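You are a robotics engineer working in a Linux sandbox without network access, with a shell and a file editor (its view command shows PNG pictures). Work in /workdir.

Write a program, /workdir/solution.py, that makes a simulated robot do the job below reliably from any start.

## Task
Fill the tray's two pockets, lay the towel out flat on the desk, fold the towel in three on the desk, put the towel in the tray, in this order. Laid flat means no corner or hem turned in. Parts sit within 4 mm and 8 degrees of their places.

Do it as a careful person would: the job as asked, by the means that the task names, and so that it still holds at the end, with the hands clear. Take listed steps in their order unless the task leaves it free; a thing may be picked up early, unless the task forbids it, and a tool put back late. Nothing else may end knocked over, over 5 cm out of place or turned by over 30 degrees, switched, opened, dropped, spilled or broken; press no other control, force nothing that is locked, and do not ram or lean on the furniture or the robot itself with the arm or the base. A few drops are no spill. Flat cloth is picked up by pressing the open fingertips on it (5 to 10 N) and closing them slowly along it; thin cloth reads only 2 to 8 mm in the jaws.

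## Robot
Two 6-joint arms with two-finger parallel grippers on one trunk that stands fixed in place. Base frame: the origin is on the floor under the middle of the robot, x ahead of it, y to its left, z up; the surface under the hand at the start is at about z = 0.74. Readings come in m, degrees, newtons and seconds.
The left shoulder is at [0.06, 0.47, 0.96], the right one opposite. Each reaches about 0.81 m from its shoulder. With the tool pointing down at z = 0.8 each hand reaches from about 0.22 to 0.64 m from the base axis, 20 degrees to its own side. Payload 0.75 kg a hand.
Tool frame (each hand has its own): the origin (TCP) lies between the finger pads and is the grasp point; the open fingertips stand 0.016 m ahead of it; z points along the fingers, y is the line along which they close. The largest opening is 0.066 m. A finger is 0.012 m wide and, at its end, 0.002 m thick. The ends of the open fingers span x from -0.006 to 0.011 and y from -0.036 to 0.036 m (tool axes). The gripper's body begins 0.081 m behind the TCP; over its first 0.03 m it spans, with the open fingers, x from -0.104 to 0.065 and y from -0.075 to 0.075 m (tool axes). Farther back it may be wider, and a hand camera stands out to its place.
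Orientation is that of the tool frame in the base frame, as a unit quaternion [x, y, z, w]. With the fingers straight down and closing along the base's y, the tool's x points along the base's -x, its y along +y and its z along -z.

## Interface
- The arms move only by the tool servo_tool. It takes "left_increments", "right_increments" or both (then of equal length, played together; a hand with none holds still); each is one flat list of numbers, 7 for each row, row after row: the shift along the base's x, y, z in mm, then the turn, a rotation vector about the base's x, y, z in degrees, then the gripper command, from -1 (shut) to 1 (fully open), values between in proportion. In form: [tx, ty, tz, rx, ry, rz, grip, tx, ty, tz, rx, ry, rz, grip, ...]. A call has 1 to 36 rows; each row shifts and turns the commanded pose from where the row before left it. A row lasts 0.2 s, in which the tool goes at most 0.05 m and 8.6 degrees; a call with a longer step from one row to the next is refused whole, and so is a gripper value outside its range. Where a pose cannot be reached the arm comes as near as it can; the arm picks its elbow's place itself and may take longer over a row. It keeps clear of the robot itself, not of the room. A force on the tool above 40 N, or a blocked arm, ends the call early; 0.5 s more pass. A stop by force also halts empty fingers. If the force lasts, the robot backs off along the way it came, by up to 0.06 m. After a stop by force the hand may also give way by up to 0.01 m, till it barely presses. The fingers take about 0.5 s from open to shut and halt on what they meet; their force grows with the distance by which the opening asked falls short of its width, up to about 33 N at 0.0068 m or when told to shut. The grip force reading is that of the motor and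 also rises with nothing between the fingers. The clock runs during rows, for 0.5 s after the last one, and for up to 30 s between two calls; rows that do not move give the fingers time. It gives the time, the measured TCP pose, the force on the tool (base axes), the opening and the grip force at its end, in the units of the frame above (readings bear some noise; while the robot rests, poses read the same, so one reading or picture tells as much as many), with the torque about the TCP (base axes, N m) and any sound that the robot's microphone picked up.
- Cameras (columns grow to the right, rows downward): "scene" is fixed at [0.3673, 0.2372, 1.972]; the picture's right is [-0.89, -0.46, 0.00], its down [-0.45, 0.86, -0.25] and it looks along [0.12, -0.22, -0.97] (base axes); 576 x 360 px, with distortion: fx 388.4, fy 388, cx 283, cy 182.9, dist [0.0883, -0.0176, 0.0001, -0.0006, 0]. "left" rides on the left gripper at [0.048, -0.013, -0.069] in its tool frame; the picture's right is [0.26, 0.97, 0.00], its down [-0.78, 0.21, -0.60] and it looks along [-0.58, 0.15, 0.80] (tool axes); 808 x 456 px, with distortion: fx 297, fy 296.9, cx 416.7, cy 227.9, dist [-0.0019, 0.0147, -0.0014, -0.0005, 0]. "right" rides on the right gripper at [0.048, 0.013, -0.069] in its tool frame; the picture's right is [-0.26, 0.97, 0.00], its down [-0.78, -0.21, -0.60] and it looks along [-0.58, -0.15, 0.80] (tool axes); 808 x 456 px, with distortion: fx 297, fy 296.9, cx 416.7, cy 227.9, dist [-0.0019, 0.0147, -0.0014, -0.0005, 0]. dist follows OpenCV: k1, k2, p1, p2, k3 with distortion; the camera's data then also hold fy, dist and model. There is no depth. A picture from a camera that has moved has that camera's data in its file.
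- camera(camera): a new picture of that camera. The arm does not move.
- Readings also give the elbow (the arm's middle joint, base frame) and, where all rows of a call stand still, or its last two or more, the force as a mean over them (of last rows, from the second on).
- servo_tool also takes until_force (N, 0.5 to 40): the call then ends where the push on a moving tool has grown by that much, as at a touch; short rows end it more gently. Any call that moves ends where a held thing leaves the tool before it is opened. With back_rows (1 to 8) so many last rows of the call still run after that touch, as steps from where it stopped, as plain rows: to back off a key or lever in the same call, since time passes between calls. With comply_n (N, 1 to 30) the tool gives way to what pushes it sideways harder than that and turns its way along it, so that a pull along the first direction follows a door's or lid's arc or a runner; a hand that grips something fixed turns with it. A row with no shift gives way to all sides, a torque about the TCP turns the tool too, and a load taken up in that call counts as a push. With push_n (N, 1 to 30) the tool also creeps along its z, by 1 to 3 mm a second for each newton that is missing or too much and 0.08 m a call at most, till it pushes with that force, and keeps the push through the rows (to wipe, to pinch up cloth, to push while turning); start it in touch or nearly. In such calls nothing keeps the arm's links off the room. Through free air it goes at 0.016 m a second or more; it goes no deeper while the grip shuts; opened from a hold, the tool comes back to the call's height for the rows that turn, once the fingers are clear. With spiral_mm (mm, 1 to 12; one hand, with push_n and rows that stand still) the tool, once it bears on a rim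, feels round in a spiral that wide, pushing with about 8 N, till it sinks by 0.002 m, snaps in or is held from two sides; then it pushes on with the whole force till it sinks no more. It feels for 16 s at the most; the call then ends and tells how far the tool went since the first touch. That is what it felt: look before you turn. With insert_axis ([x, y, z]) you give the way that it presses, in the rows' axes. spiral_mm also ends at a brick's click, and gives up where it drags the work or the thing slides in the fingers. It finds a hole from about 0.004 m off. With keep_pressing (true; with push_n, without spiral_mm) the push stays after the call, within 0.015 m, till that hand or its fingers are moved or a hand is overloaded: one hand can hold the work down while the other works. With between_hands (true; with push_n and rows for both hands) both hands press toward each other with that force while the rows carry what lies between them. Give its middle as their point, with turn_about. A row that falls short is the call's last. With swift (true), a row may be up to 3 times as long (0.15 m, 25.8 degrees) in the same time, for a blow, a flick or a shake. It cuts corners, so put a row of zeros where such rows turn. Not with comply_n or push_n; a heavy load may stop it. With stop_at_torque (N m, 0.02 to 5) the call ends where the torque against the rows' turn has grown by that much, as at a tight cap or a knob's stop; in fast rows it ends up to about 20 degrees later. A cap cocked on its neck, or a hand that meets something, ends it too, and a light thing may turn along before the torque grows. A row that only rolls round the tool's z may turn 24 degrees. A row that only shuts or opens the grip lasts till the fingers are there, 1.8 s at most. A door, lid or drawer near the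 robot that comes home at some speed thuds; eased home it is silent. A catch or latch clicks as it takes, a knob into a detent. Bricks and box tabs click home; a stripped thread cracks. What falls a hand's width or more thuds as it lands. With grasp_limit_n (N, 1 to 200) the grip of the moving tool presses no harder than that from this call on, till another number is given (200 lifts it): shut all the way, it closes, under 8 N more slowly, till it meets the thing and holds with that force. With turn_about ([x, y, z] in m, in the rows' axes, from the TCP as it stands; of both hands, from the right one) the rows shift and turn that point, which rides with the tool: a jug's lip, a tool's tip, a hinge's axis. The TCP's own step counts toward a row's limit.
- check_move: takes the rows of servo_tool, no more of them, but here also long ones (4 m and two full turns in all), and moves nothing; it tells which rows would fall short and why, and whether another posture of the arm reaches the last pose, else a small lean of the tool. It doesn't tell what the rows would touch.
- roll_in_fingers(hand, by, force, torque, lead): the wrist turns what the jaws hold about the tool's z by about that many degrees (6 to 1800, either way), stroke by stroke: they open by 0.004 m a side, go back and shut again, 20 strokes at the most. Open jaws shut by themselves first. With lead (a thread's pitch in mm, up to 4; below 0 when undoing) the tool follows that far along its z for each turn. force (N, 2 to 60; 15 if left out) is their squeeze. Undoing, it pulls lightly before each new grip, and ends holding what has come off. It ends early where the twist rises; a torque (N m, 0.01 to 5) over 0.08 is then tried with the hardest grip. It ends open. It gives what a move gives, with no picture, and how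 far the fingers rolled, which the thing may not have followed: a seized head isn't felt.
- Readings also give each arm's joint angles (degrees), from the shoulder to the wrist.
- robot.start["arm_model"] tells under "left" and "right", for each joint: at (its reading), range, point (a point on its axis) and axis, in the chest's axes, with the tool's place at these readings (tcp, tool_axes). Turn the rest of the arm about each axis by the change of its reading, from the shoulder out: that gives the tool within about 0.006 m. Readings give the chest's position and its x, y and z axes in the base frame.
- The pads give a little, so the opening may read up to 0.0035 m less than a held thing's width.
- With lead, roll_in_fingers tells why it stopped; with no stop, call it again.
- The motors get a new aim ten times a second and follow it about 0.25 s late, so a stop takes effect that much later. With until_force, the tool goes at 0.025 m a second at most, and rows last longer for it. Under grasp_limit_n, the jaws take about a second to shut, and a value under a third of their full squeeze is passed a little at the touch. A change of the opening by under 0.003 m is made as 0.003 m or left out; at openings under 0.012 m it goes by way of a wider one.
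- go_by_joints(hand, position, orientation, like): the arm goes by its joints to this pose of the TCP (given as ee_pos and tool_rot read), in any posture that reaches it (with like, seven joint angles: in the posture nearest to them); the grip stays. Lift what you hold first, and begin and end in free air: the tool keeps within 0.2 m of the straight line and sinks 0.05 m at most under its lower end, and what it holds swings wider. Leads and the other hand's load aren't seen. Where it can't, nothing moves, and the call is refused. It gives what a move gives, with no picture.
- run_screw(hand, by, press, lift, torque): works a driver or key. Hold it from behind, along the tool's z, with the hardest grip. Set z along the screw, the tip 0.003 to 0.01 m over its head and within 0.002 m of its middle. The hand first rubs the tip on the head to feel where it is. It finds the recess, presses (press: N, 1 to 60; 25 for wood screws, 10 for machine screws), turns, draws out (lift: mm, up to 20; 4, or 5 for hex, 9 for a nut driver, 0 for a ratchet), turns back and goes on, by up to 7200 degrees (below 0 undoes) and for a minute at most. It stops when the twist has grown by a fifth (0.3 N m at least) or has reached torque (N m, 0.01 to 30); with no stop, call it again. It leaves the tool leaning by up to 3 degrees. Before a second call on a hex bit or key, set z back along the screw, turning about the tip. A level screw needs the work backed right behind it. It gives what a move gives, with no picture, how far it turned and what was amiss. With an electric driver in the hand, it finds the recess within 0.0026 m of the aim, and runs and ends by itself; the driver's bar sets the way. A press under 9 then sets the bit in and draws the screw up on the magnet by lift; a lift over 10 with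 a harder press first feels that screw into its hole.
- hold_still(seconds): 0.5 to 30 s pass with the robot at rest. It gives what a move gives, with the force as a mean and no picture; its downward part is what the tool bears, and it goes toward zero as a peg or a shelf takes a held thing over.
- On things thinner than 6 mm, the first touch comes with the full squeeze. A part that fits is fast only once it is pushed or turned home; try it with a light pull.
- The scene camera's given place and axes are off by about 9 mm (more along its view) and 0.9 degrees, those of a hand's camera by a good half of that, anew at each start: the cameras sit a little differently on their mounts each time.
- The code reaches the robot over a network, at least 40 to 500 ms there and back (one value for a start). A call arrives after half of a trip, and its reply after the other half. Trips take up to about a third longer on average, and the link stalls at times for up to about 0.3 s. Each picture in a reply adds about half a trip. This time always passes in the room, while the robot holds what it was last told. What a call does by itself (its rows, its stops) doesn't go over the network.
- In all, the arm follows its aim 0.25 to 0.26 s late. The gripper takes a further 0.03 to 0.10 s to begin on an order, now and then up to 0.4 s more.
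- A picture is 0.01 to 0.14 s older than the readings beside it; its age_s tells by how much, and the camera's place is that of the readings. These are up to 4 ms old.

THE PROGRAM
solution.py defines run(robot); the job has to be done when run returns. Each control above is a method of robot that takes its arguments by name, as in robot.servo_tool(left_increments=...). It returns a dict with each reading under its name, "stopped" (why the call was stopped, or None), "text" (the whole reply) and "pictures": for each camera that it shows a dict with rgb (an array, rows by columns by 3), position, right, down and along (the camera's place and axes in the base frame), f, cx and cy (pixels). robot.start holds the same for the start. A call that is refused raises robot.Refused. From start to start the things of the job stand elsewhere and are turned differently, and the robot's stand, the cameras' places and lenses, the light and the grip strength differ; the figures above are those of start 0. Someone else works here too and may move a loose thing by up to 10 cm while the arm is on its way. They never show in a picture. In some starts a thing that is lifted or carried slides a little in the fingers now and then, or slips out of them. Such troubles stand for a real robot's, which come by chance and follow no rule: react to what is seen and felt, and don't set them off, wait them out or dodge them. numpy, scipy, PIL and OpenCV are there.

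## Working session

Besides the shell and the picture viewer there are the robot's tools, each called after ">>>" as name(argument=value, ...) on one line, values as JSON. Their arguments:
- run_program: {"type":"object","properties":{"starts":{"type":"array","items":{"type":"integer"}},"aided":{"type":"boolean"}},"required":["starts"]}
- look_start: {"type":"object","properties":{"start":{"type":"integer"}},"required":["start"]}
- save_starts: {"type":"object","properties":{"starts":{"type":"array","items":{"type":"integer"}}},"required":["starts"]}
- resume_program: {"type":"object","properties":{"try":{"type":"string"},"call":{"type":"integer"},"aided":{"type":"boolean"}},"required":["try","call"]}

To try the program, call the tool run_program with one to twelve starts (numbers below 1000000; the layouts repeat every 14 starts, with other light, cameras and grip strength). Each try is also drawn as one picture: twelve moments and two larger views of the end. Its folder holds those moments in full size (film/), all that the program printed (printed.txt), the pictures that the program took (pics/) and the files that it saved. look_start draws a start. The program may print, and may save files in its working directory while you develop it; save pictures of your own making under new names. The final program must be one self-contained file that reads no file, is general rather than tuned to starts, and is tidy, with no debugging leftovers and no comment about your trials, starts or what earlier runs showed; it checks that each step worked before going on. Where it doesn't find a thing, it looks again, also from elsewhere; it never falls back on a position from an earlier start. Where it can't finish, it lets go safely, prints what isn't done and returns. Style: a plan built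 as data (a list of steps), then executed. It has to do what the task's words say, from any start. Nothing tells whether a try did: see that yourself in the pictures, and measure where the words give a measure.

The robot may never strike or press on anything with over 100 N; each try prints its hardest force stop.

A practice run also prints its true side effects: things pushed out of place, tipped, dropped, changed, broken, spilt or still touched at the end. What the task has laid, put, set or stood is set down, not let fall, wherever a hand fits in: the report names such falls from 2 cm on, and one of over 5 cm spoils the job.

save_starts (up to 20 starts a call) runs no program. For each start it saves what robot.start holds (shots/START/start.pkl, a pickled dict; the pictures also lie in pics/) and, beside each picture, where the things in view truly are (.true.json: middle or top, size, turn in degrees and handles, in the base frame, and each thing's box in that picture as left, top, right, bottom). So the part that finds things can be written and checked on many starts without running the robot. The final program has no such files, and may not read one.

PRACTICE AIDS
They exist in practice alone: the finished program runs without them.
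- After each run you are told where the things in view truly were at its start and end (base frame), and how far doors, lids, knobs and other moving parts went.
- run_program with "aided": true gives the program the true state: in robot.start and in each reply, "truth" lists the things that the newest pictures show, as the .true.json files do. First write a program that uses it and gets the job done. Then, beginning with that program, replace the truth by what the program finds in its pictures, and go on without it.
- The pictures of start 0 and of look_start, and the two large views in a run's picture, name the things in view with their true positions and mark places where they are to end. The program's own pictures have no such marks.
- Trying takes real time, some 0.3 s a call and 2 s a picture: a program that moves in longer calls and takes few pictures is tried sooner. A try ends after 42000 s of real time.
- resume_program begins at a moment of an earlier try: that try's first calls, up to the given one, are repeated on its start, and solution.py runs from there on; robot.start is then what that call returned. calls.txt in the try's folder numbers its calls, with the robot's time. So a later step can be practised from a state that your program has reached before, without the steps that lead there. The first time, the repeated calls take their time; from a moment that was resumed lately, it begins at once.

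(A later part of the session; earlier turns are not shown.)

```bash
cd /workdir; cat dev/src/a_geometry.py dev/src/b_model.py
```

```text
"""Packs the gift tray: soap and jar into their pockets, then the towel, laid flat and folded in three.

Lengths are in metres and angles in degrees. A hand's pose is the six numbers
(x, y, z, yaw, lean_x, lean_y): the tool hangs straight down, is turned by yaw about the
vertical, and then leans so that its fingers point toward (lean_x, lean_y).
"""
from dataclasses import dataclass

import cv2
import numpy as np
from scipy import ndimage, optimize

HANDS = ('left', 'right')
SIDE = {'left': 1.0, 'right': -1.0}
DESK_Z = 0.74
PLATFORM_END, PLATFORM_Z = 0.17, 0.83


class Trouble(Exception):
    """A step did not come out as it should."""


# ---------------------------------------------------------------- geometry

def vec(*values):
    return np.array(values, float)


def norm(v):
    return np.linalg.norm(v, axis=-1)


def unit(v):
    v = np.asarray(v, float)
    return v / np.maximum(norm(v), 1e-9)[..., None]


def heading(v):
    return np.degrees(np.arctan2(v[1], v[0]))


def toward(angle):
    return vec(np.cos(np.radians(angle)), np.sin(np.radians(angle)))


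def across(v):
    return vec(-v[1], v[0])


def wrap(angle, period=360.0):
    return (angle + period / 2) % period - period / 2


def turn(x, y, z):
    """The matrix of a rotation vector."""
    return cv2.Rodrigues(np.radians(vec(x, y, z)))[0]


def rotvec(matrix):
    return np.degrees(cv2.Rodrigues(matrix)[0].ravel())


def quaternion_axes(q):
    v, w = unit(q)[:3], unit(q)[3]
    return turn(*(unit(v) * 2 * np.degrees(np.arctan2(norm(v), w))))


STRAIGHT_DOWN = np.diag([-1.0, 1.0, -1.0])


def axes_of(pose):
    return turn(pose[5], -pose[4], 0) @ turn(0, 0, pose[3]) @ STRAIGHT_DOWN


def pose_of(hand, point, axes):
    fingers = axes[:, 2]
    lean = unit(fingers[:2]) * np.degrees(np.arctan2(norm(fingers[:2]), -fingers[2]))
    yaw = heading((turn(-lean[1], lean[0], 0) @ axes @ STRAIGHT_DOWN)[:, 0])
    bearing = bearing_of(hand, point)
    return vec(*point, bearing + wrap(yaw - bearing), *lean)


# ---------------------------------------------------------------- arms

SHOULDER = {hand: vec(0.06, 0.47 * SIDE[hand], 0.96) for hand in HANDS}
UPPER_ARM = vec(0.0596, 0.0, 0.3)
FOREARM = 0.3
WRIST_TO_TCP = 0.1997
WRIST_REACH = 0.585


def bearing_of(hand, point):
    return heading(np.asarray(point)[:2] - SHOULDER[hand][:2])


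def forward(hand, q):
    """The TCP and the tool's axes at six joint angles."""
    sense = -SIDE[hand]
    axes = turn(0, 0, sense * q[0]) @ turn(0, q[1], 0)
    point = SHOULDER[hand] + axes @ UPPER_ARM
    axes = axes @ turn(0, q[2], 0)
    point = point + FOREARM * axes[:, 2]
    axes = axes @ turn(0, 0, sense * q[3]) @ turn(0, q[4], 0) @ turn(0, 0, sense * q[5])
    return point + WRIST_TO_TCP * axes[:, 2], axes


def inverse(hand, point, axes):
    """The joint angles for a tool pose; beyond reach, those of the nearly straight arm."""
    wrist = point - WRIST_TO_TCP * axes[:, 2] - SHOULDER[hand]
    upper, offset = norm(UPPER_ARM), np.arctan2(UPPER_ARM[0], UPPER_ARM[2])
    span = min(norm(wrist), WRIST_REACH + 0.012)
    bend = np.arccos(max((span ** 2 - upper ** 2 - FOREARM ** 2) / (2 * upper * FOREARM), -1))
    rise = (np.arctan2(norm(wrist[:2]), wrist[2])
            - np.arctan2(FOREARM * np.sin(bend), upper + FOREARM * np.cos(bend)))
    rest = (turn(0, 0, heading(wrist)) @ turn(0, np.degrees(rise + bend), 0)).T @ axes
    sense = -SIDE[hand]
    return np.degrees(vec(sense * np.arctan2(wrist[1], wrist[0]), rise - offset, bend + offset,
                          sense * np.arctan2(rest[1, 2], rest[0, 2]),
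                          np.arccos(np.clip(rest[2, 2], -1, 1)),
                          sense * np.arctan2(rest[2, 1], -rest[2, 0])))


def wrist_span(hand, pose):
    return norm(pose[:3] - WRIST_TO_TCP * axes_of(pose)[:, 2] - SHOULDER[hand])


# ---------------------------------------------------------------- cameras

@dataclass
class Camera:
    """A pinhole camera with OpenCV's distortion; the columns of axes are right, down and along."""
    place: np.ndarray
    axes: np.ndarray
    focal: np.ndarray
    centre: np.ndarray
    dist: np.ndarray
    size: np.ndarray

    @staticmethod
    def of(picture):
        u, _, vt = np.linalg.svd(np.array([picture[k] for k in ('right', 'down', 'along')], float).T)
        return Camera(vec(*picture['position']), u @ vt, vec(picture['f'], picture.get('fy', picture['f'])),
                      vec(picture['cx'], picture['cy']), vec(*picture.get('dist', [0] * 5)),
                      vec(*picture['rgb'].shape[1::-1]))

    def at(self, place, axes):
        return Camera(place, axes, self.focal, self.centre, self.dist, self.size)

    def project(self, points):
        """Pixels of points; what lies behind the camera lands far outside the picture."""
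        local = (points - self.place) @ self.axes
        depth = np.maximum(local[..., 2], 1e-4)
        x, y = local[..., 0] / depth, local[..., 1] / depth
        k1, k2, p1, p2, k3 = self.dist
        r2 = np.minimum(x * x + y * y, 1.2 * np.sum((self.size / self.focal / 2) ** 2))
        gain = 1 + r2 * (k1 + r2 * (k2 + r2 * k3))
        slant = 2 * np.clip(p1 * y + p2 * x, -0.1, 0.1)
        return np.stack([x * (gain + slant) + p2 * r2, y * (gain + slant) + p1 * r2], -1) * self.focal + self.centre

    def shows(self, pixels, margin=2):
        return np.all((pixels >= margin) & (pixels <= self.size - 1 - margin), axis=-1)

    def ground(self, pixels, z):
        """Where the rays of pixels meet the level z."""
        matrix = np.array([[self.focal[0], 0, self.centre[0]], [0, self.focal[1], self.centre[1]], [0, 0, 1]])
        flat = cv2.undistortPoints(np.asarray(pixels, float).reshape(-1, 1, 2), matrix, self.dist)[:, 0]
        rays = np.c_[flat, np.ones(len(flat))] @ self.axes.T
        return self.place + rays * ((z - self.place[2]) / np.minimum(rays[:, 2], -1e-3))[:, None]


def sample(image, pixels, outside=0.0):
    """An image's values at a two-dimensional array of pixels."""
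    where = np.clip(pixels, -1e4, 1e4).astype(np.float32)
    return cv2.remap(image, where[..., 0], where[..., 1], cv2.INTER_LINEAR,
                     borderMode=cv2.BORDER_CONSTANT, borderValue=outside)


class Grid:
    """A map of the desk seen from above: rows run along x and columns along y."""

    def __init__(self, low, high, cell):
        self.low, self.cell = vec(*low), cell
        self.xs, self.ys = (np.arange(a, b, cell) for a, b in zip(low, high))
        self.xy = np.stack(np.meshgrid(self.xs, self.ys, indexing='ij'), -1)

    def points(self, z):
        return np.concatenate([self.xy, np.full(self.xy.shape[:2] + (1,), z)], -1)

    def index(self, xy):
        return (np.asarray(xy)[..., :2] - self.low) / self.cell

    def value(self, image, xy):
        where = np.moveaxis(np.atleast_2d(self.index(xy)), -1, 0)
        return ndimage.map_coordinates(image.astype(np.float32), where, order=1)


# ---------------------------------------------------------------- the tray and the fingers

# In the tray's own frame x runs from the pocket block toward the towel's bay.
TRAY_HALF = vec(0.2, 0.1)
TRAY_WALL = 0.006
RIM_Z, BLOCK_Z, POCKET_EDGE_Z, TRAY_FLOOR_Z = 0.774, 0.7665, 0.7647, 0.745
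BLOCK_END = -0.128
ROUND_POCKET, ROUND_POCKET_RADIUS = vec(-0.161, 0.048), 0.022
SLOT, SLOT_HALF = vec(-0.161, -0.038), vec(0.0152, 0.036)

# A finger's outline in the tool frame, from its outer root over its tip to its inner root,
# with y counted outward from the pad.
FINGER = np.array([[16.8, 16.2, -20.0], [9.6, 0.25, 15.5], [-0.2, -0.1, 14.7], [-12.4, 3.2, -20.0]]) / 1000

ON_DESK, ON_TRAY, ON_TOOL = range(3)


def edge(frame, start, end, light, count):
    """Samples of an edge: rows of (frame, point, point a little along, point a little to the light side)."""
    start, end = vec(*start), vec(*end)
    points = start + np.linspace(0.04, 0.96, count)[:, None] * (end - start)
    return np.c_[np.full(count, frame), points, points + 1e-4 * unit(end - start), points + 1e-4 * vec(*light)]


def box_side(frame, centre, half, axis, sign, z, light, count):
    out = np.eye(2)[axis] * sign
    middle, along = centre + out * half, np.eye(2)[1 - axis] * half
    return edge(frame, (*(middle - along), z), (*(middle + along), z), (*(out * light), 0), count)


def tray_edges(eye):
    """The tray's edges between light and dark wood, as seen from a point of its own frame."""
    edges = []
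    block = vec((BLOCK_END - TRAY_HALF[0] + TRAY_WALL) / 2, 0)
    block_half = vec(BLOCK_END - block[0], TRAY_HALF[1] - TRAY_WALL)
    close = norm(eye - vec(*block, BLOCK_Z)) < 0.5
    for axis in (0, 1):
        for sign in (-1, 1):
            outside = sign * eye[axis] > TRAY_HALF[axis]
            edges.append(box_side(ON_TRAY, 0, TRAY_HALF, axis, sign, DESK_Z if outside else RIM_Z, 1, 20 + 14 * axis))
            outside = sign * (eye[axis] - block[axis]) > block_half[axis]
            if (axis, sign) == (0, 1):
                edges.append(box_side(ON_TRAY, block, block_half, axis, sign, BLOCK_Z, -1, 20))
            elif close:
                edges.append(box_side(ON_TRAY, block, block_half, axis, sign, RIM_Z if outside else BLOCK_Z,
                                      -1, 20 - 13 * axis))
            if close:
                edges.append(box_side(ON_TRAY, SLOT, SLOT_HALF, axis, sign, POCKET_EDGE_Z, 1, 10 - 5 * axis))
    for angle in range(0, 360 * int(close), 18):
        point = ROUND_POCKET + ROUND_POCKET_RADIUS * toward(angle)
        edges.append(edge(ON_TRAY, (*point, POCKET_EDGE_Z), (*(point + 1e-4 * toward(angle + 90)), POCKET_EDGE_Z),
                          (*toward(angle), 0), 1))
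    return np.concatenate(edges)


def finger_outlines(width):
    return [(FINGER + vec(0, width / 2, 0)) * vec(1, sign, 1) for sign in (-1, 1)]


def finger_edges(width):
    edges = []
    for sign, (root, outer, inner, heel) in zip((-1, 1), finger_outlines(width)):
        edges += [edge(ON_TOOL, outer, root, (1, 0, 0), 12), edge(ON_TOOL, outer, inner, (0, 0, 1), 5),
                  edge(ON_TOOL, inner, heel, (-1, -sign, 0), 12)]
    return np.concatenate(edges)


# ---------------------------------------------------------------- calibration

DESK_COLOUR = vec(200, 155, 85)


def wood_lightness(rgb):
    return np.log(np.maximum(rgb[..., 0] + rgb[..., 1] - 1.5 * rgb[..., 2], 0) + 15)


@dataclass
class View:
    """A picture, white-balanced, with the calibrated camera and tool pose that belong to it."""
    name: str
    rgb: np.ndarray
    raw: Camera
    joints: np.ndarray
    width: float
    camera: Camera = None
    tool: tuple = None
    hidden: np.ndarray = None


class Model:
    """Estimates the errors of arms and cameras and the places of desk and tray from edges in pictures.

    An arm has six joint offsets, a shift, and a turn and a shift of its camera's mount. The
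    last six numbers of the state are the small errors of one picture alone.
    """
    ARM = [0.6, 0.3, 0.3, 2.5, 2.5, 2.5] + [0.008] * 3 + [0.6] * 3 + [0.005] * 3
    SPREADS = {'left': ARM, 'right': ARM, 'scene': [0.7] * 3 + [0.007] * 3, 'desk': [0.015] * 4,
               'tray': [0.01, 0.01, 2.0], 'picture': [0.12] * 3 + [0.0004] * 3}

    def __init__(self, start):
        ends = np.cumsum([len(s) for s in self.SPREADS.values()])
        self.part = {name: np.arange(end - len(s), end) for (name, s), end in zip(self.SPREADS.items(), ends)}
        self.scale = np.concatenate(list(self.SPREADS.values()))
        self.state = np.zeros(len(self.scale))
        self.cov = np.diag(self.scale ** 2)
        self.gain = {}
        self.random = np.random.default_rng(0)
        self.mount = {}
        for hand in HANDS:
            camera, axes = Camera.of(start['pictures'][hand]), quaternion_axes(start[hand + '_tool_rot'])
            self.mount[hand] = (axes.T @ (camera.place - start[hand + '_ee_pos']), axes.T @ camera.axes)

    @property
    def desk(self):
        """Near x, far x, right y and left y of the desk's top."""
        return self.state[self.part['desk']]

    @property
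    def tray(self):
        """The x, y and yaw of the tray's middle."""
        return self.state[self.part['tray']]

    def from_tray(self, xy):
        return self.tray[:2] + np.asarray(xy) @ turn(0, 0, self.tray[2])[:2, :2].T

    def to_tray(self, xy):
        return (np.asarray(xy)[..., :2] - self.tray[:2]) @ turn(0, 0, self.tray[2])[:2, :2]

    def on_desk(self, xy, margin=0.0):
        xy = np.asarray(xy)[..., :2]
        return np.all((xy > self.desk[[0, 2]] + margin) & (xy < self.desk[[1, 3]] - margin), axis=-1)

    def over_tray(self, xy, margin=0.0):
        return np.all(np.abs(self.to_tray(xy)) < TRAY_HALF + margin, axis=-1)

    def assume(self, name, values):
        """Takes a fresh rough estimate of one part and forgets what was known of it."""
        index = self.part[name]
        self.state[index] = values
        self.cov[index, :] = self.cov[:, index] = 0
        self.cov[index, index] = self.scale[index] ** 2

    def tool(self, hand, joints, state=None):
        """Where the tool truly is when the joints read so."""
        errors = (self.state if state is None else state)[self.part[hand]]
        point, axes = forward(hand, joints + errors[:6])
        return point + errors[6:9], axes

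    def joints(self, hand, pose):
        """What the joints read when the tool truly has this pose."""
        errors = self.state[self.part[hand]]
        return inverse(hand, pose[:3] - errors[6:9], axes_of(pose)) - errors[:6]

    def view(self, name, picture, width):
        raw, joints = Camera.of(picture), None
        if name in HANDS:
            axes = raw.axes @ self.mount[name][1].T
            joints = inverse(name, raw.place - axes @ self.mount[name][0], axes)
        rgb = picture['rgb'].astype(np.float32)
        view = View(name, rgb, raw, joints, width)
        self.locate(view, self.state)
        if name not in self.gain:
            colours, seen = from_above(view, Grid((0.3, -0.45), (0.7, 0.45), 0.01), DESK_Z)
            colours = colours[seen]
            warm = colours[colours[:, 0] > np.median(colours[:, 0])]
            self.gain[name] = (DESK_COLOUR / np.median(warm, axis=0)).astype(np.float32)
        rgb *= self.gain[name]
        return view

    def poses(self, view, state):
        if view.name not in HANDS:
            errors = state[self.part['scene']]
            return view.raw.at(view.raw.place + errors[3:], view.raw.axes @ turn(*errors[:3])), None
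        errors, own = state[self.part[view.name]], state[self.part['picture']]
        point, axes = self.tool(view.name, view.joints, state)
        point, axes = point + own[3:], axes @ turn(*own[:3])
        place, mount = self.mount[view.name]
        return view.raw.at(point + axes @ (place + errors[12:]), axes @ mount @ turn(*errors[9:12])), (point, axes)

    def locate(self, view, state):
        view.camera, view.tool = self.poses(view, state)
        view.hidden = np.zeros(view.rgb.shape[:2], np.uint8)
        if view.tool is not None:
            for outline in finger_outlines(view.width):
                root, outer, inner, heel = view.camera.project(view.tool[0] + outline @ view.tool[1].T)
                shape = [outer + 2000 * unit(root - outer), outer, inner, inner + 2000 * unit(heel - inner)]
                cv2.fillPoly(view.hidden, [np.round(shape).astype(np.int32)], 1)
            view.hidden = cv2.dilate(view.hidden, np.ones((7, 7), np.uint8))

    def pixels(self, view, edges, state, columns=slice(1, 4)):
        camera, tool = self.poses(view, state)
        points = edges[:, columns].copy()
        desk, tray = state[self.part['desk']], state[self.part['tray']]
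        on = edges[:, 0] == ON_DESK
        points[on, :2] = desk[[0, 2]] + points[on, :2] * (desk[[1, 3]] - desk[[0, 2]])
        on = edges[:, 0] == ON_TRAY
        points[on] = points[on] @ turn(0, 0, tray[2]).T + vec(*tray[:2], 0)
        if tool is not None:
            on = edges[:, 0] == ON_TOOL
            points[on] = points[on] @ tool[1].T + tool[0]
        return camera.project(points)

    def room_edges(self, eye):
        """The edges of the tray and those of the desk that neither tray nor platform hides."""
        edges = [tray_edges(vec(*self.to_tray(eye), eye[2]))]
        low, span = self.desk[[0, 2]], self.desk[[1, 3]] - self.desk[[0, 2]]
        for axis in (0, 1):
            for sign in (-1, 1):
                bound = self.desk[2 * axis + (sign > 0)]
                if sign * (eye[axis] - bound) < 0 and (axis == 1 or bound > PLATFORM_END + 0.02):
                    side = box_side(ON_DESK, 0.5, 0.5, axis, sign, DESK_Z, -1, 56 - 20 * axis)
                    points = np.c_[low + side[:, 1:3] * span, side[:, 3]]
                    sight = points + (eye - points) * (RIM_Z - DESK_Z) / (eye[2] - DESK_Z)
                    edges.append(side[~self.over_tray(sight, 0.006)])
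        return np.concatenate(edges)

    def fit_fingers(self, view):
        return self.fit(view, finger_edges(view.width), view.rgb[..., 0] + 15, lambda: 0 * view.hidden)

    def fit_room(self, view, covered=0):
        return self.fit(view, self.room_edges(view.camera.place), np.exp(wood_lightness(view.rgb)),
                        lambda: view.hidden | covered)

    def fit(self, view, edges, image, blocked):
        """Matches known edges in a picture and refines the whole state; False if they do not fit."""
        edges = edges[view.camera.shows(self.pixels(view, edges, self.state), 4)]
        if len(edges) < 20:
            return False
        image = cv2.GaussianBlur(image, (0, 0), 0.7)
        free = np.concatenate([self.part[name] for name in (view.name, 'desk', 'tray', 'picture')])
        state, information = self.state.copy(), np.linalg.inv(self.cov)
        for radius in (None, 6.0, 3.0, 2.0) if view.name in HANDS else (3.0, 2.0, 2.0):
            pixels = self.pixels(view, edges, state)
            normal = unit(self.pixels(view, edges, state, slice(4, 7)) - pixels)[:, ::-1] * vec(-1, 1)
            normal *= np.sign(np.sum((self.pixels(view, edges, state, slice(7, 10)) - pixels) * normal, 1))[:, None]
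            slope = np.zeros((len(edges), len(state)))
            for k in free:
                step = np.eye(len(state))[k] * self.scale[k] * 1e-3
                slope[:, k] = np.sum((self.pixels(view, edges, state + step) - pixels) * normal, 1) / step[k]
            offsets = np.arange(-(radius or 70) - 2, (radius or 70) + 2.1, 0.5)
            contrast = step_response(image, pixels, normal, offsets, blocked())
            if radius is None:
                state += self.search(contrast, offsets, slope)
            else:
                found, shifts = strongest(contrast[:, 4:-4], offsets[4:-4])
                change = np.zeros(len(state))
                for _ in range(5):
                    misses = shifts - slope @ change
                    weights = 0.7 * found / (1 + (misses / (0.35 * radius)) ** 2)
                    updated = information + slope.T @ (slope * weights[:, None])
                    change = np.linalg.solve(updated, slope.T @ (weights * shifts) - information @ (state - self.state))
                state += change
            self.locate(view, state)
        usable = view.camera.shows(pixels) & (sample(blocked(), pixels[None])[0] == 0)
        matches = np.sum(usable & found & (np.abs(misses) < 1))
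        view.debug = (pixels, found, misses, usable, matches)
        if matches < max(15, 0.55 * usable.sum()):
            self.locate(view, self.state)
            return False
        self.state, self.cov = state, np.linalg.inv(updated)
        self.assume('picture', 0.0)
        return True

    def search(self, contrast, offsets, slope):
        """The change of state, within what is still uncertain, that brings most samples onto edges."""
        root = np.linalg.cholesky(self.cov)
        directions = np.linalg.svd(slope @ root, full_matrices=False)[2][:12]
        effect = slope @ root @ directions.T
        mean, cov, rows = np.zeros(len(directions)), np.eye(len(directions)), np.arange(len(slope))
        for blur in (8, 8, 6, 5, 4, 3, 2, 1.5):
            merit = np.clip(ndimage.gaussian_filter1d(contrast, 2 * blur, axis=1) * 5 * blur, 0, 0.4)
            draws = mean + self.random.standard_normal((1200, len(mean))) @ np.linalg.cholesky(cov).T
            columns = np.clip(np.round(2 * (draws @ effect.T - offsets[0])).astype(int), 0, len(offsets) - 1)
            best = draws[np.argsort(0.15 * np.sum(draws ** 2, 1) - merit[rows, columns].sum(1))[:60]]
            mean, cov = best.mean(0), 1.5 * np.cov(best.T) + 1e-6 * np.eye(len(mean))
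        return root @ directions.T @ mean


def step_response(image, pixels, normal, offsets, blocked=None):
    """How fast an image brightens along each normal, as a share of its lighter side per half pixel."""
    line = pixels[:, None] + offsets[:, None] * normal[:, None]
    along = (normal[:, ::-1] * vec(-1, 1))[:, None]
    profile = np.mean([sample(image, line + k * along, np.nan) for k in (-2, 0, 2)], 0)
    level = ndimage.maximum_filter1d(np.nan_to_num(profile, nan=1.0), 25, axis=1)
    response = np.nan_to_num(np.gradient(profile, axis=1)) / level
    if blocked is not None:
        response[sample(blocked, line) > 0] = 0
    return response


def strongest(response, offsets, least=0.015):
    """For each row, whether it has a clear peak, and the peak's offset."""
    rows, peak = np.arange(len(response)), response.argmax(1)
    inner = np.clip(peak, 1, len(offsets) - 2)
    before, top, after = (response[rows, inner + k] for k in (-1, 0, 1))
    fraction = np.clip(0.5 * (before - after) / np.minimum(before - 2 * top + after, -1e-9), -0.5, 0.5)
    return (peak == inner) & (top > least) & (before > 0) & (after > 0), offsets[inner] + fraction * (offsets[1] - offsets[0])


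ROOM = Grid((0.1, -0.66), (0.96, 0.66), 0.004)


def from_above(view, grid, z):
    """A picture laid onto a level, and where it truly shows that level."""
    pixels = view.camera.project(grid.points(z))
    return sample(view.rgb, pixels), view.camera.shows(pixels) & (sample(view.hidden, pixels) == 0)


def largest_patch(mask):
    labels, count = ndimage.label(mask)
    return labels == 1 + np.argmax(np.bincount(labels.ravel(), minlength=2)[1:]) if count else mask


def rough_tray(view):
    """The x, y and yaw at which the tray's pattern of dark and light wood fits best, or None."""
    rgb, seen = from_above(view, ROOM, BLOCK_Z)
    light = seen * np.clip((wood_lightness(rgb) - wood_lightness(DESK_COLOUR) + 0.3) / 0.25, -1, 1)
    patch = Grid((-0.26, -0.26), (0.261, 0.261), ROOM.cell)
    best = (0.0, None)
    for yaw in range(-180, 180, 3):
        own = patch.xy @ turn(0, 0, yaw)[:2, :2]
        whole, inside, around = (np.all(np.abs(own) < TRAY_HALF + k, -1) for k in (0, -TRAY_WALL, 0.025))
        pockets = (norm(own - ROUND_POCKET) < ROUND_POCKET_RADIUS) | np.all(np.abs(own - SLOT) < SLOT_HALF, -1)
        block = inside & (own[..., 0] < BLOCK_END)
        areas = ((whole & ~block, -0.35), (pockets, -0.15), (block & ~pockets, 0.2), (around & ~whole, 0.3))
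        pattern = sum(weight * area / area.sum() for area, weight in areas)
        score = cv2.filter2D(light.astype(np.float32), -1, pattern, borderType=cv2.BORDER_CONSTANT)
        if score.max() > best[0]:
            best = (score.max(), vec(*ROOM.xy.reshape(-1, 2)[score.argmax()], yaw))
    return best[1] if best[0] > 0.5 else None


def rough_desk(view, ignored):
    """The bounds of the desk: on each side, the line along which the light wood ends most clearly."""
    rgb, seen = from_above(view, ROOM, DESK_Z)
    usable = ndimage.binary_erosion(seen, iterations=4) & ~ignored
    bounds = []
    for axis, values in enumerate((ROOM.xs, ROOM.ys)):
        rise = ndimage.gaussian_filter(wood_lightness(rgb), 1.5, order=(1 - axis, axis))
        middle = usable & (np.abs(ROOM.xy[..., 1 - axis] - (0.0, 0.5)[axis]) < (0.4, 0.22)[axis])
        profile = np.sum(np.clip(rise, -0.06, 0.06) * middle, 1 - axis) / (middle.sum(1 - axis) + 10)
        offset = values - values.mean()
        bounds += [values[np.argmax(profile * (offset < -0.15))], values[np.argmin(profile * (offset > 0.15))]]
    return vec(*bounds)
```

```bash
cd /workdir; cat dev/src/c_parts_sight.py
```

```text
# ---------------------------------------------------------------- seeing the parts

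def ramp(values, zero, one):
    return np.clip((values - zero) / (one - zero), -1, 1)


def channels(view, blur=0.8):
    return np.moveaxis(cv2.GaussianBlur(view.rgb, (0, 0), blur), -1, 0)


def towel_evidence(view):
    """From -1 to 1 for each pixel: how surely it shows the teal towel. The robot's dark grey tells nothing."""
    red, green, blue = channels(view, 0.5)
    teal = (green + blue - 1.7 * red) / (red + green + blue + 40)
    return np.clip((teal - 0.04) / 0.12, 0, 1) + np.clip((teal + 0.04) / 0.12, -1, 0)


def soap_evidence(view, model):
    red, green, blue = channels(view)
    return [ramp((green - blue) / (red + green + blue + 30), 0.235, 0.285)]


def jar_evidence(view, model):
    """The evidence for the jar's body and that for its lid, whose copper is told from the desk's wood alone."""
    red, green, blue = channels(view, 1.0)
    total = red + green + blue + 20
    grey = np.minimum(ramp(blue / total, 0.218, 0.235), ramp(red, 45, 60))
    copper = np.minimum(ramp((2 * green - red - 1.36 * blue) / total, -0.047, -0.059), ramp(red, 45, 60))
    rows, columns = np.mgrid[:red.shape[0]:4, :red.shape[1]:4]
    floor, rim, platform = (view.camera.ground(np.c_[columns.ravel(), rows.ravel()] + 1.5, z)
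                            for z in (DESK_Z, RIM_Z, PLATFORM_Z))
    tray = model.over_tray(floor, 0.004) | model.over_tray(rim, 0.004)
    desk = model.on_desk(floor) & (platform[:, 0] > PLATFORM_END + 0.005) & ~tray
    tray, desk = (cv2.resize(mask.reshape(rows.shape).astype(np.float32), red.shape[::-1]) > 0.5 for mask in (tray, desk))
    either = np.maximum(grey, copper)
    body = np.select([desk, tray], [np.maximum(grey, 0.8 * copper), grey], np.minimum(either, 0))
    lid = np.select([desk, tray], [either, np.maximum(grey, 0) * ramp(red, 215, 235)], np.minimum(either, 0))
    towel, soap = cv2.dilate(towel_evidence(view), np.ones((5, 5))) > 0.5, soap_evidence(view, model)[0] > 0
    return [np.select([towel, soap], [-1, -0.2], layer) for layer in (body, lid)]


def rings(*profile):
    return np.array([(*(radius * toward(angle)), z) for radius, z in profile for angle in range(0, 360, 12)])


def rounded_box(half, radius):
    ball = unit(np.mgrid[:3, :3, :3].reshape(3, -1).T[1:])
    signs = 2 * np.mgrid[:2, :2, :2].reshape(3, -1).T - 1
    return (signs[:, None] * (half - radius + radius * ball)).reshape(-1, 3)


@dataclass(eq=False)
class Part:
    """A convex part whose own z is up when it stands as it should.

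    Its layers are the points of the whole and of a cap on it; evidence gives a picture for each.
    """
    name: str
    half: np.ndarray
    layers: list
    is_round: bool
    pocket: np.ndarray
    evidence: callable

    def stances(self):
        """The ways in which it can rest on a level."""
        return [np.eye(3), turn(0, 90, 0)] + ([] if self.is_round else [turn(90, 0, 0)])


JAR_LID = rings((0.021, 0.0215), (0.021, 0.0325), (0.02, 0.0335))
JAR = Part('jar', vec(0.021, 0.021, 0.0335), [np.r_[rings((0.018, -0.0335), (0.0205, -0.031)), JAR_LID], JAR_LID],
           True, ROUND_POCKET, jar_evidence)
SOAP = Part('soap', vec(0.035, 0.014, 0.025), [rounded_box(vec(0.035, 0.014, 0.025), 0.003)],
            False, SLOT, soap_evidence)


@dataclass
class Placing:
    """Where a part is, and what share of its outline's area the picture bears out."""
    point: np.ndarray
    axes: np.ndarray
    support: float = 0.0

    @property
    def tilt(self):
        return np.degrees(np.arccos(min(abs(self.axes[2, 2]), 1)))

    def corners(self, part, layer=0):
        return self.point + part.layers[layer] @ self.axes.T


class Sighting:
    """Fits a part's outline to what one picture shows of it."""

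    def __init__(self, part, view, model):
        self.part, self.view, self.model = part, view, model
        self.layers = [(layer * (1 - view.hidden)).astype(np.float32) for layer in part.evidence(view, model)]
        self.row_sums = [np.cumsum(gain, 1, dtype=float) - gain / 2 for gain in np.diff(self.layers, axis=0, prepend=0)]

    def outline(self, placing, layer=0):
        corners = placing.corners(self.part, layer)
        if norm(self.model.to_tray(placing.point) - self.part.pocket) < 0.012:
            corners[:, 2] = np.maximum(corners[:, 2], POCKET_EDGE_Z - 0.002)
        return cv2.convexHull(self.view.camera.project(corners).clip(-2000, 3000).astype(np.float32))[:, 0]

    def mask(self, placing, margin=0, layer=0):
        outline = np.round(self.outline(placing, layer)).astype(np.int32)
        mask = cv2.fillConvexPoly(np.zeros_like(self.view.hidden), outline, 1)
        return cv2.dilate(mask, cv2.getStructuringElement(cv2.MORPH_ELLIPSE, (2 * margin + 1,) * 2))

    def score(self, placing):
        """The sum of the evidence inside the outlines, taken along their borders."""
        total = 0.0
        for layer, sums in enumerate(self.row_sums):
            loop = self.outline(placing, layer)
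            loop = np.r_[loop, loop[:1]]
            length = np.r_[0, np.cumsum(norm(np.diff(loop, axis=0)))]
            x, y = (np.interp(np.linspace(0, length[-1], 241), length, values) for values in loop.T)
            x = np.clip(x, 0, sums.shape[1] - 1)
            total += ndimage.map_coordinates(sums, [(y[1:] + y[:-1]) / 2, (x[1:] + x[:-1]) / 2], order=1) @ np.diff(y)
        return total

    def refine(self, placing, shifts, turns):
        """The best placing near a given one; shifts and turns are the freedoms, each as long as it is unsure."""
        freedoms = np.array([(*s, 0, 0, 0) for s in shifts] + [(0, 0, 0, *t) for t in turns])
        area = max(cv2.contourArea(self.outline(placing)), 1.0)

        def moved(amounts):
            change = amounts @ freedoms
            return Placing(placing.point + change[:3], turn(*change[3:]) @ placing.axes)

        amounts = np.zeros(len(freedoms))
        for size in (0.7, 0.15):
            simplex = amounts + size * np.r_[np.zeros((1, len(amounts))), np.eye(len(amounts))]
            amounts = optimize.minimize(lambda a: 0.002 * a @ a - self.score(moved(a)) / area, amounts, method='Nelder-Mead',
                                        options=dict(initial_simplex=simplex, xatol=0.01, fatol=1e-4, maxfev=300)).x
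        best = moved(amounts)
        inside, near = self.mask(best) > 0, self.mask(best, int(0.2 * area ** 0.5) + 1) > 0
        evidence = np.where(self.mask(best, 0, -1) > 0, self.layers[-1], self.layers[0])
        borne = np.sum(evidence[inside] > 0.2)
        against = np.sum(evidence[inside] < -0.2) + np.sum(evidence[near & ~inside] > 0.2)
        best.support = borne / max(borne + against, 0.55 * area)
        return best

    def resting(self, level=DESK_Z):
        """The part as it rests on a level anywhere in view, or None."""
        share = np.mean([sample(self.layers[0], self.view.camera.project(ROOM.points(level + z)))
                         for z in (0.012, 0.03)], 0)
        share = ndimage.gaussian_filter(share, 0.009 / ROOM.cell)
        found = []
        for _ in range(2):
            xy = ROOM.xy.reshape(-1, 2)[share.argmax()]
            if share.max() < 0:
                break
            share[norm(ROOM.xy - xy) < 0.05] = -1
            for number, stance in enumerate(self.part.stances()):
                height = np.abs(stance[2]) @ self.part.half
                turns = [] if self.part.is_round and not number else [(0, 0, 30)]
                for yaw in range(0, 360 if self.part.is_round else 180, 60) if turns else (0,):
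                    start = Placing(vec(*xy, level + height), turn(0, 0, yaw) @ stance)
                    placing = self.refine(start, 0.015 * np.eye(3)[:2], turns)
                    found.append((placing.support - 0.06 * bool(number), len(found), placing))
            if max(found)[0] > 0.8:
                break
        return max(found)[2] if found and max(found)[0] > 0.55 else None

    def held(self, expected):
        """The part between the jaws, where it can only have slid along them or pivoted about them."""
        x, y, z = self.view.tool[1].T
        return self.refine(expected, (0.005 * x, 0.0006 * y, 0.005 * z), (0.6 * x, 5 * y) + ((0.6 * z,) * (not self.part.is_round)))

    def seated(self):
        """The part as it sits in or on its pocket."""
        axes = turn(0, 0, self.model.tray[2] + 90)
        expected = Placing(vec(*self.model.from_tray(self.part.pocket), TRAY_FLOOR_Z + self.part.half[2]), axes)
        return self.refine(expected, np.diag([0.002, 0.002, 0.006]), (3 * axes[:, 0], 6 * axes[:, 1]))

    def in_tray(self):
        """The part in its pocket or, failing that, however it has come to rest in or on the tray; or None."""
        seated = self.seated()
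        if seated.support > 0.6:
            return seated
        found = [seated, self.resting(TRAY_FLOOR_Z), self.resting(BLOCK_Z)]
        found = [self.refine(placing, 0.005 * np.eye(3), 12 * np.eye(3)) for placing in found if placing is not None]
        best = max(found, key=lambda placing: placing.support)
        best = seated if seated.support > best.support - 0.1 else best
        return best if best.support > 0.3 else None
```

```bash
cd /workdir; cat dev/src/d_rig.py
```

```text
# ---------------------------------------------------------------- moving

OPEN = 0.066
ROW_SHIFT, ROW_TURN, CALL_ROWS = 0.0495, 8.5, 36
JOINT_PLAY = vec(0.34, 0.5, 0.44, 0.18, 0.14, 0.3)
HAND_CORNERS = np.array([(x, y, -0.081) for x in (-0.104, 0.065) for y in (-0.04, 0.04)]
                        + [(0, -0.075, -0.081), (0, 0.075, -0.081), (0.068, 0, -0.06)])
PARKED = {hand: vec(0.26, 0.48 * SIDE[hand], 1.08, 0, -12, 0) for hand in HANDS}
TRAVEL_Z = 0.9


class Halt(Trouble):
    """The robot ended a move early."""


def leaning(point, yaw, lean=0.0, roll=0.0):
    """The pose whose fingers lean toward the side that the hand's camera looks to, and roll along the jaws."""
    return vec(*point, yaw, *(lean * toward(yaw) + roll * toward(yaw + 90)))


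def reaching(hand, point, yaw=None, least=0.0, direction=None):
    """The pose at a point that leans no more than it must for the arm to get there."""
    bearing = bearing_of(hand, point)
    yaw = bearing if yaw is None else bearing + wrap(yaw - bearing)
    for lean in np.arange(least, 100):
        pose = vec(*point, yaw, *(lean * toward(bearing if direction is None else direction)))
        if wrist_span(hand, pose) < WRIST_REACH:
            break
    return pose


def moved(pose, x=0.0, y=0.0, z=0.0):
    return pose + vec(x, y, z, 0, 0, 0)


def is_clear(hand, pose, jaw):
    """Whether the hand keeps off the desk and off the robot's own platform and shoulder."""
    axes = axes_of(pose)
    body = pose[:3] + HAND_CORNERS @ axes.T
    fingers = [np.linspace((tip, side * (jaw / 2 + 0.003), 0.016), (root, side * (jaw / 2 + 0.04), -0.075), 12)
               for tip, root in ((-0.006, -0.02), (0.011, 0.03)) for side in (-1, 1)]
    points = np.r_[body, pose[:3] + np.concatenate(fingers) @ axes.T]
    on_platform = (points[:, 0] < PLATFORM_END + 0.018) & (points[:, 2] < PLATFORM_Z + 0.008)
    on_shoulder = (norm(points[:, :2] - SHOULDER[hand][:2]) < 0.105) & (points[:, 2] < 0.94)
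    return body[:, 2].min() > DESK_Z + 0.008 and not np.any(on_platform | on_shoulder)


def within_reach(hand, pose, jaw=OPEN):
    q = inverse(hand, pose[:3], axes_of(pose))
    return (wrist_span(hand, pose) < WRIST_REACH + 0.002 and q[1] < 70 and 15 < q[4] < 120 and np.all(np.abs(q) < 170)
            and is_clear(hand, pose, jaw))


def limited(v, length):
    return v * min(1.0, length / max(norm(v), 1e-9))


@dataclass
class Leg:
    """A straight piece of a hand's way, which takes at least so many rows; None keeps what was."""
    pose: np.ndarray = None
    jaw: float = None
    rows: int = 1


class Arm:
    """Turns true poses into rows. Friction keeps each joint a fixed play behind its aim, so the rows lead by that."""

    def __init__(self, hand, model, reading):
        self.hand, self.model = hand, model
        self.slack = np.zeros(6)
        self.read(reading)
        self.resume()

    def read(self, reading):
        self.joints = inverse(self.hand, vec(*reading[self.hand + '_ee_pos']),
                              quaternion_axes(reading[self.hand + '_tool_rot']))
        self.width = reading[self.hand + '_gripper_width']

    @property
    def tool(self):
        return self.model.tool(self.hand, self.joints)

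    @property
    def measured(self):
        return pose_of(self.hand, *self.tool)

    def anchor(self):
        """Counts further rows from where the joints are, so that the next move makes up what the last one missed."""
        self.aim = self.joints
        self.command = forward(self.hand, self.joints + JOINT_PLAY * self.slack)

    def resume(self):
        """Goes on from where the hand has come to rest."""
        self.pose = self.measured
        self.jaw = min(self.width, OPEN) if getattr(self, 'jaw', OPEN) else 0.0
        self.anchor()

    def row(self, pose, jaw):
        joints = self.model.joints(self.hand, pose)
        self.slack = np.clip(self.slack + (joints - self.aim) / 0.03, -1, 1)
        self.aim, self.pose, self.jaw = joints, pose, jaw
        point, axes = forward(self.hand, joints + JOINT_PLAY * self.slack)
        shift = limited(point - self.command[0], ROW_SHIFT)
        rotation = limited(rotvec(axes @ self.command[1].T), ROW_TURN)
        self.command = (self.command[0] + shift, turn(*rotation) @ self.command[1])
        return [float(value) for value in (*(1000 * shift), *rotation, np.clip(2 * jaw / OPEN - 1, -1, 1))]


class Rig:
    """The robot in true coordinates, with what has been seen of the loose things."""

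    def __init__(self, robot):
        self.robot, self.model = robot, Model(robot.start)
        self.arms = {hand: Arm(hand, self.model, robot.start) for hand in HANDS}
        self.parts = {}
        self.towel_points = np.zeros((0, 2))

    def look(self, name):
        picture = self.robot.camera(camera=name)['pictures'][name]
        return self.model.view(name, picture, self.arms[name].width if name in HANDS else 0.0)

    def go(self, ways, step=0.045, touching=False):
        """Moves hands along their ways, leg by leg together; touching tells that they end pressed on something."""
        ways = {hand: [leg if isinstance(leg, Leg) else Leg(leg) for leg in (way if isinstance(way, list) else [way])]
                for hand, way in ways.items()}
        paths = {hand: [vec(*self.arms[hand].pose, self.arms[hand].jaw)] for hand in ways}
        for legs in zip(*ways.values()):
            goals = [vec(*(path[-1][:6] if leg.pose is None else leg.pose), path[-1][6] if leg.jaw is None else leg.jaw)
                     for leg, path in zip(legs, paths.values())]
            count = max(max(leg.rows, norm((goal - path[-1])[:3]) / step, norm((goal - path[-1])[3:6]) / 7.5)
                        for leg, goal, path in zip(legs, goals, paths.values()))
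            for goal, path in zip(goals, paths.values()):
                path.extend(np.linspace(path[-1], goal, int(np.ceil(count - 1e-6)) + 1)[1:])
        for first in range(1, len(next(iter(paths.values()))), CALL_ROWS):
            self.play({hand: path[first:first + CALL_ROWS] for hand, path in paths.items()}, touching)

    def play(self, paths, touching):
        rows = {hand + '_increments': sum((self.arms[hand].row(point[:6], point[6]) for point in path), [])
                for hand, path in paths.items()}
        try:
            reading = self.robot.servo_tool(**rows)
        except self.robot.Refused as refusal:
            reading = dict(self.robot.hold_still(seconds=0.5), stopped=str(refusal))
        for hand, arm in self.arms.items():
            arm.read(reading)
            if hand in paths and (reading['stopped'] or norm(arm.tool[0] - arm.pose[:3]) > 0.035):
                arm.resume()
            elif hand in paths and not touching:
                arm.anchor()
        if reading['stopped']:
            raise Halt(reading['stopped'])

    def settle(self, hand, pose, within=0.0008):
        """Repeats a small move until the hand has got there."""
        for _ in range(4):
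            miss = self.arms[hand].measured - pose
            if norm(miss[:3]) < within and norm(miss[3:]) < 900 * within:
                break
            self.go({hand: Leg(pose, rows=2)})

    def travel(self, goals, jaw=None):
        """Takes empty hands to poses by a way that is well above everything on the desk."""
        ways = {}
        for hand, goal in goals.items():
            start = self.arms[hand].pose
            height = TRAVEL_Z * (norm(goal[:2] - start[:2]) > 0.03 or abs(goal[3] - start[3]) > 30)
            ways[hand] = [moved(start, z=max(height - start[2], 0)), Leg(moved(goal, z=max(height - goal[2], 0)), jaw), goal]
        self.go(ways)

    def park(self, hands=HANDS):
        away = {hand: PARKED[hand] for hand in hands if norm(self.arms[hand].pose - PARKED[hand]) > 0.01}
        if away:
            self.travel(away, OPEN)


# ---------------------------------------------------------------- the survey

def covered(rig, view, *placings):
    """The pixels of a view in which loose things may hide edges of desk and tray."""
    mask = cv2.dilate((towel_evidence(view) > 0.5).astype(np.uint8), np.ones((9, 9), np.uint8))
    for part, placing in (*rig.parts.items(), *placings):
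        corners = view.camera.project(placing.corners(part)).clip(-2000, 3000).astype(np.int32)
        cv2.fillConvexPoly(mask, cv2.convexHull(corners), 1)
        cv2.polylines(mask, [cv2.convexHull(corners)], True, 1, 13)
    return mask


def locate_tray(rig):
    """Finds the tray afresh in the scene camera's picture, which it returns."""
    for turned in (0, 1):
        rig.travel({hand: PARKED[hand] + turned * vec(-0.04, 0.1 * SIDE[hand], 0, 25 * SIDE[hand], 0, 0)
                    for hand in HANDS}, OPEN)
        view = rig.look('scene')
        tray = rough_tray(view)
        if tray is not None:
            rig.model.assume('tray', tray)
            return view
    raise Trouble('the tray is not to be seen')


def survey(rig):
    """Finds desk and tray, and calibrates both arms and all cameras on their edges."""
    model = rig.model
    scene = locate_tray(rig)
    model.assume('desk', rough_desk(scene, model.over_tray(ROOM.xy, 0.02)))
    model.fit_room(scene, covered(rig, scene))
    x, y, _ = model.tray
    stations = [(leaning((0.30, 0.30, 1.05), -10, -15), leaning((0.36, -0.12, 1.0), 85, 12)),
                (PARKED['left'], leaning((x - 0.15, y, 1.02), 0, -10)),
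                (leaning((0.38, 0.42, 0.95), -100), leaning((x - 0.02, y + 0.05, 0.95), -90)),
                (leaning((0.45, 0.12, 0.97), -100, 10), leaning((x - 0.15, y + 0.03, 0.9), 0)),
                (leaning((0.33, 0.18, 0.95), 20), leaning((x - 0.13, y - 0.02, 0.88), 90))]
    fitted = dict.fromkeys(HANDS, 0)
    for number, poses in enumerate(stations):
        rig.go(dict(zip(HANDS, poses)))
        for hand in HANDS:
            view = rig.look(hand)
            if number < 3:
                model.fit_fingers(view)
            fitted[hand] += model.fit_room(view, covered(rig, view))
    if min(fitted.values()) < 3:
        raise Trouble('the edges of desk and tray do not fit the hands\' pictures')
```

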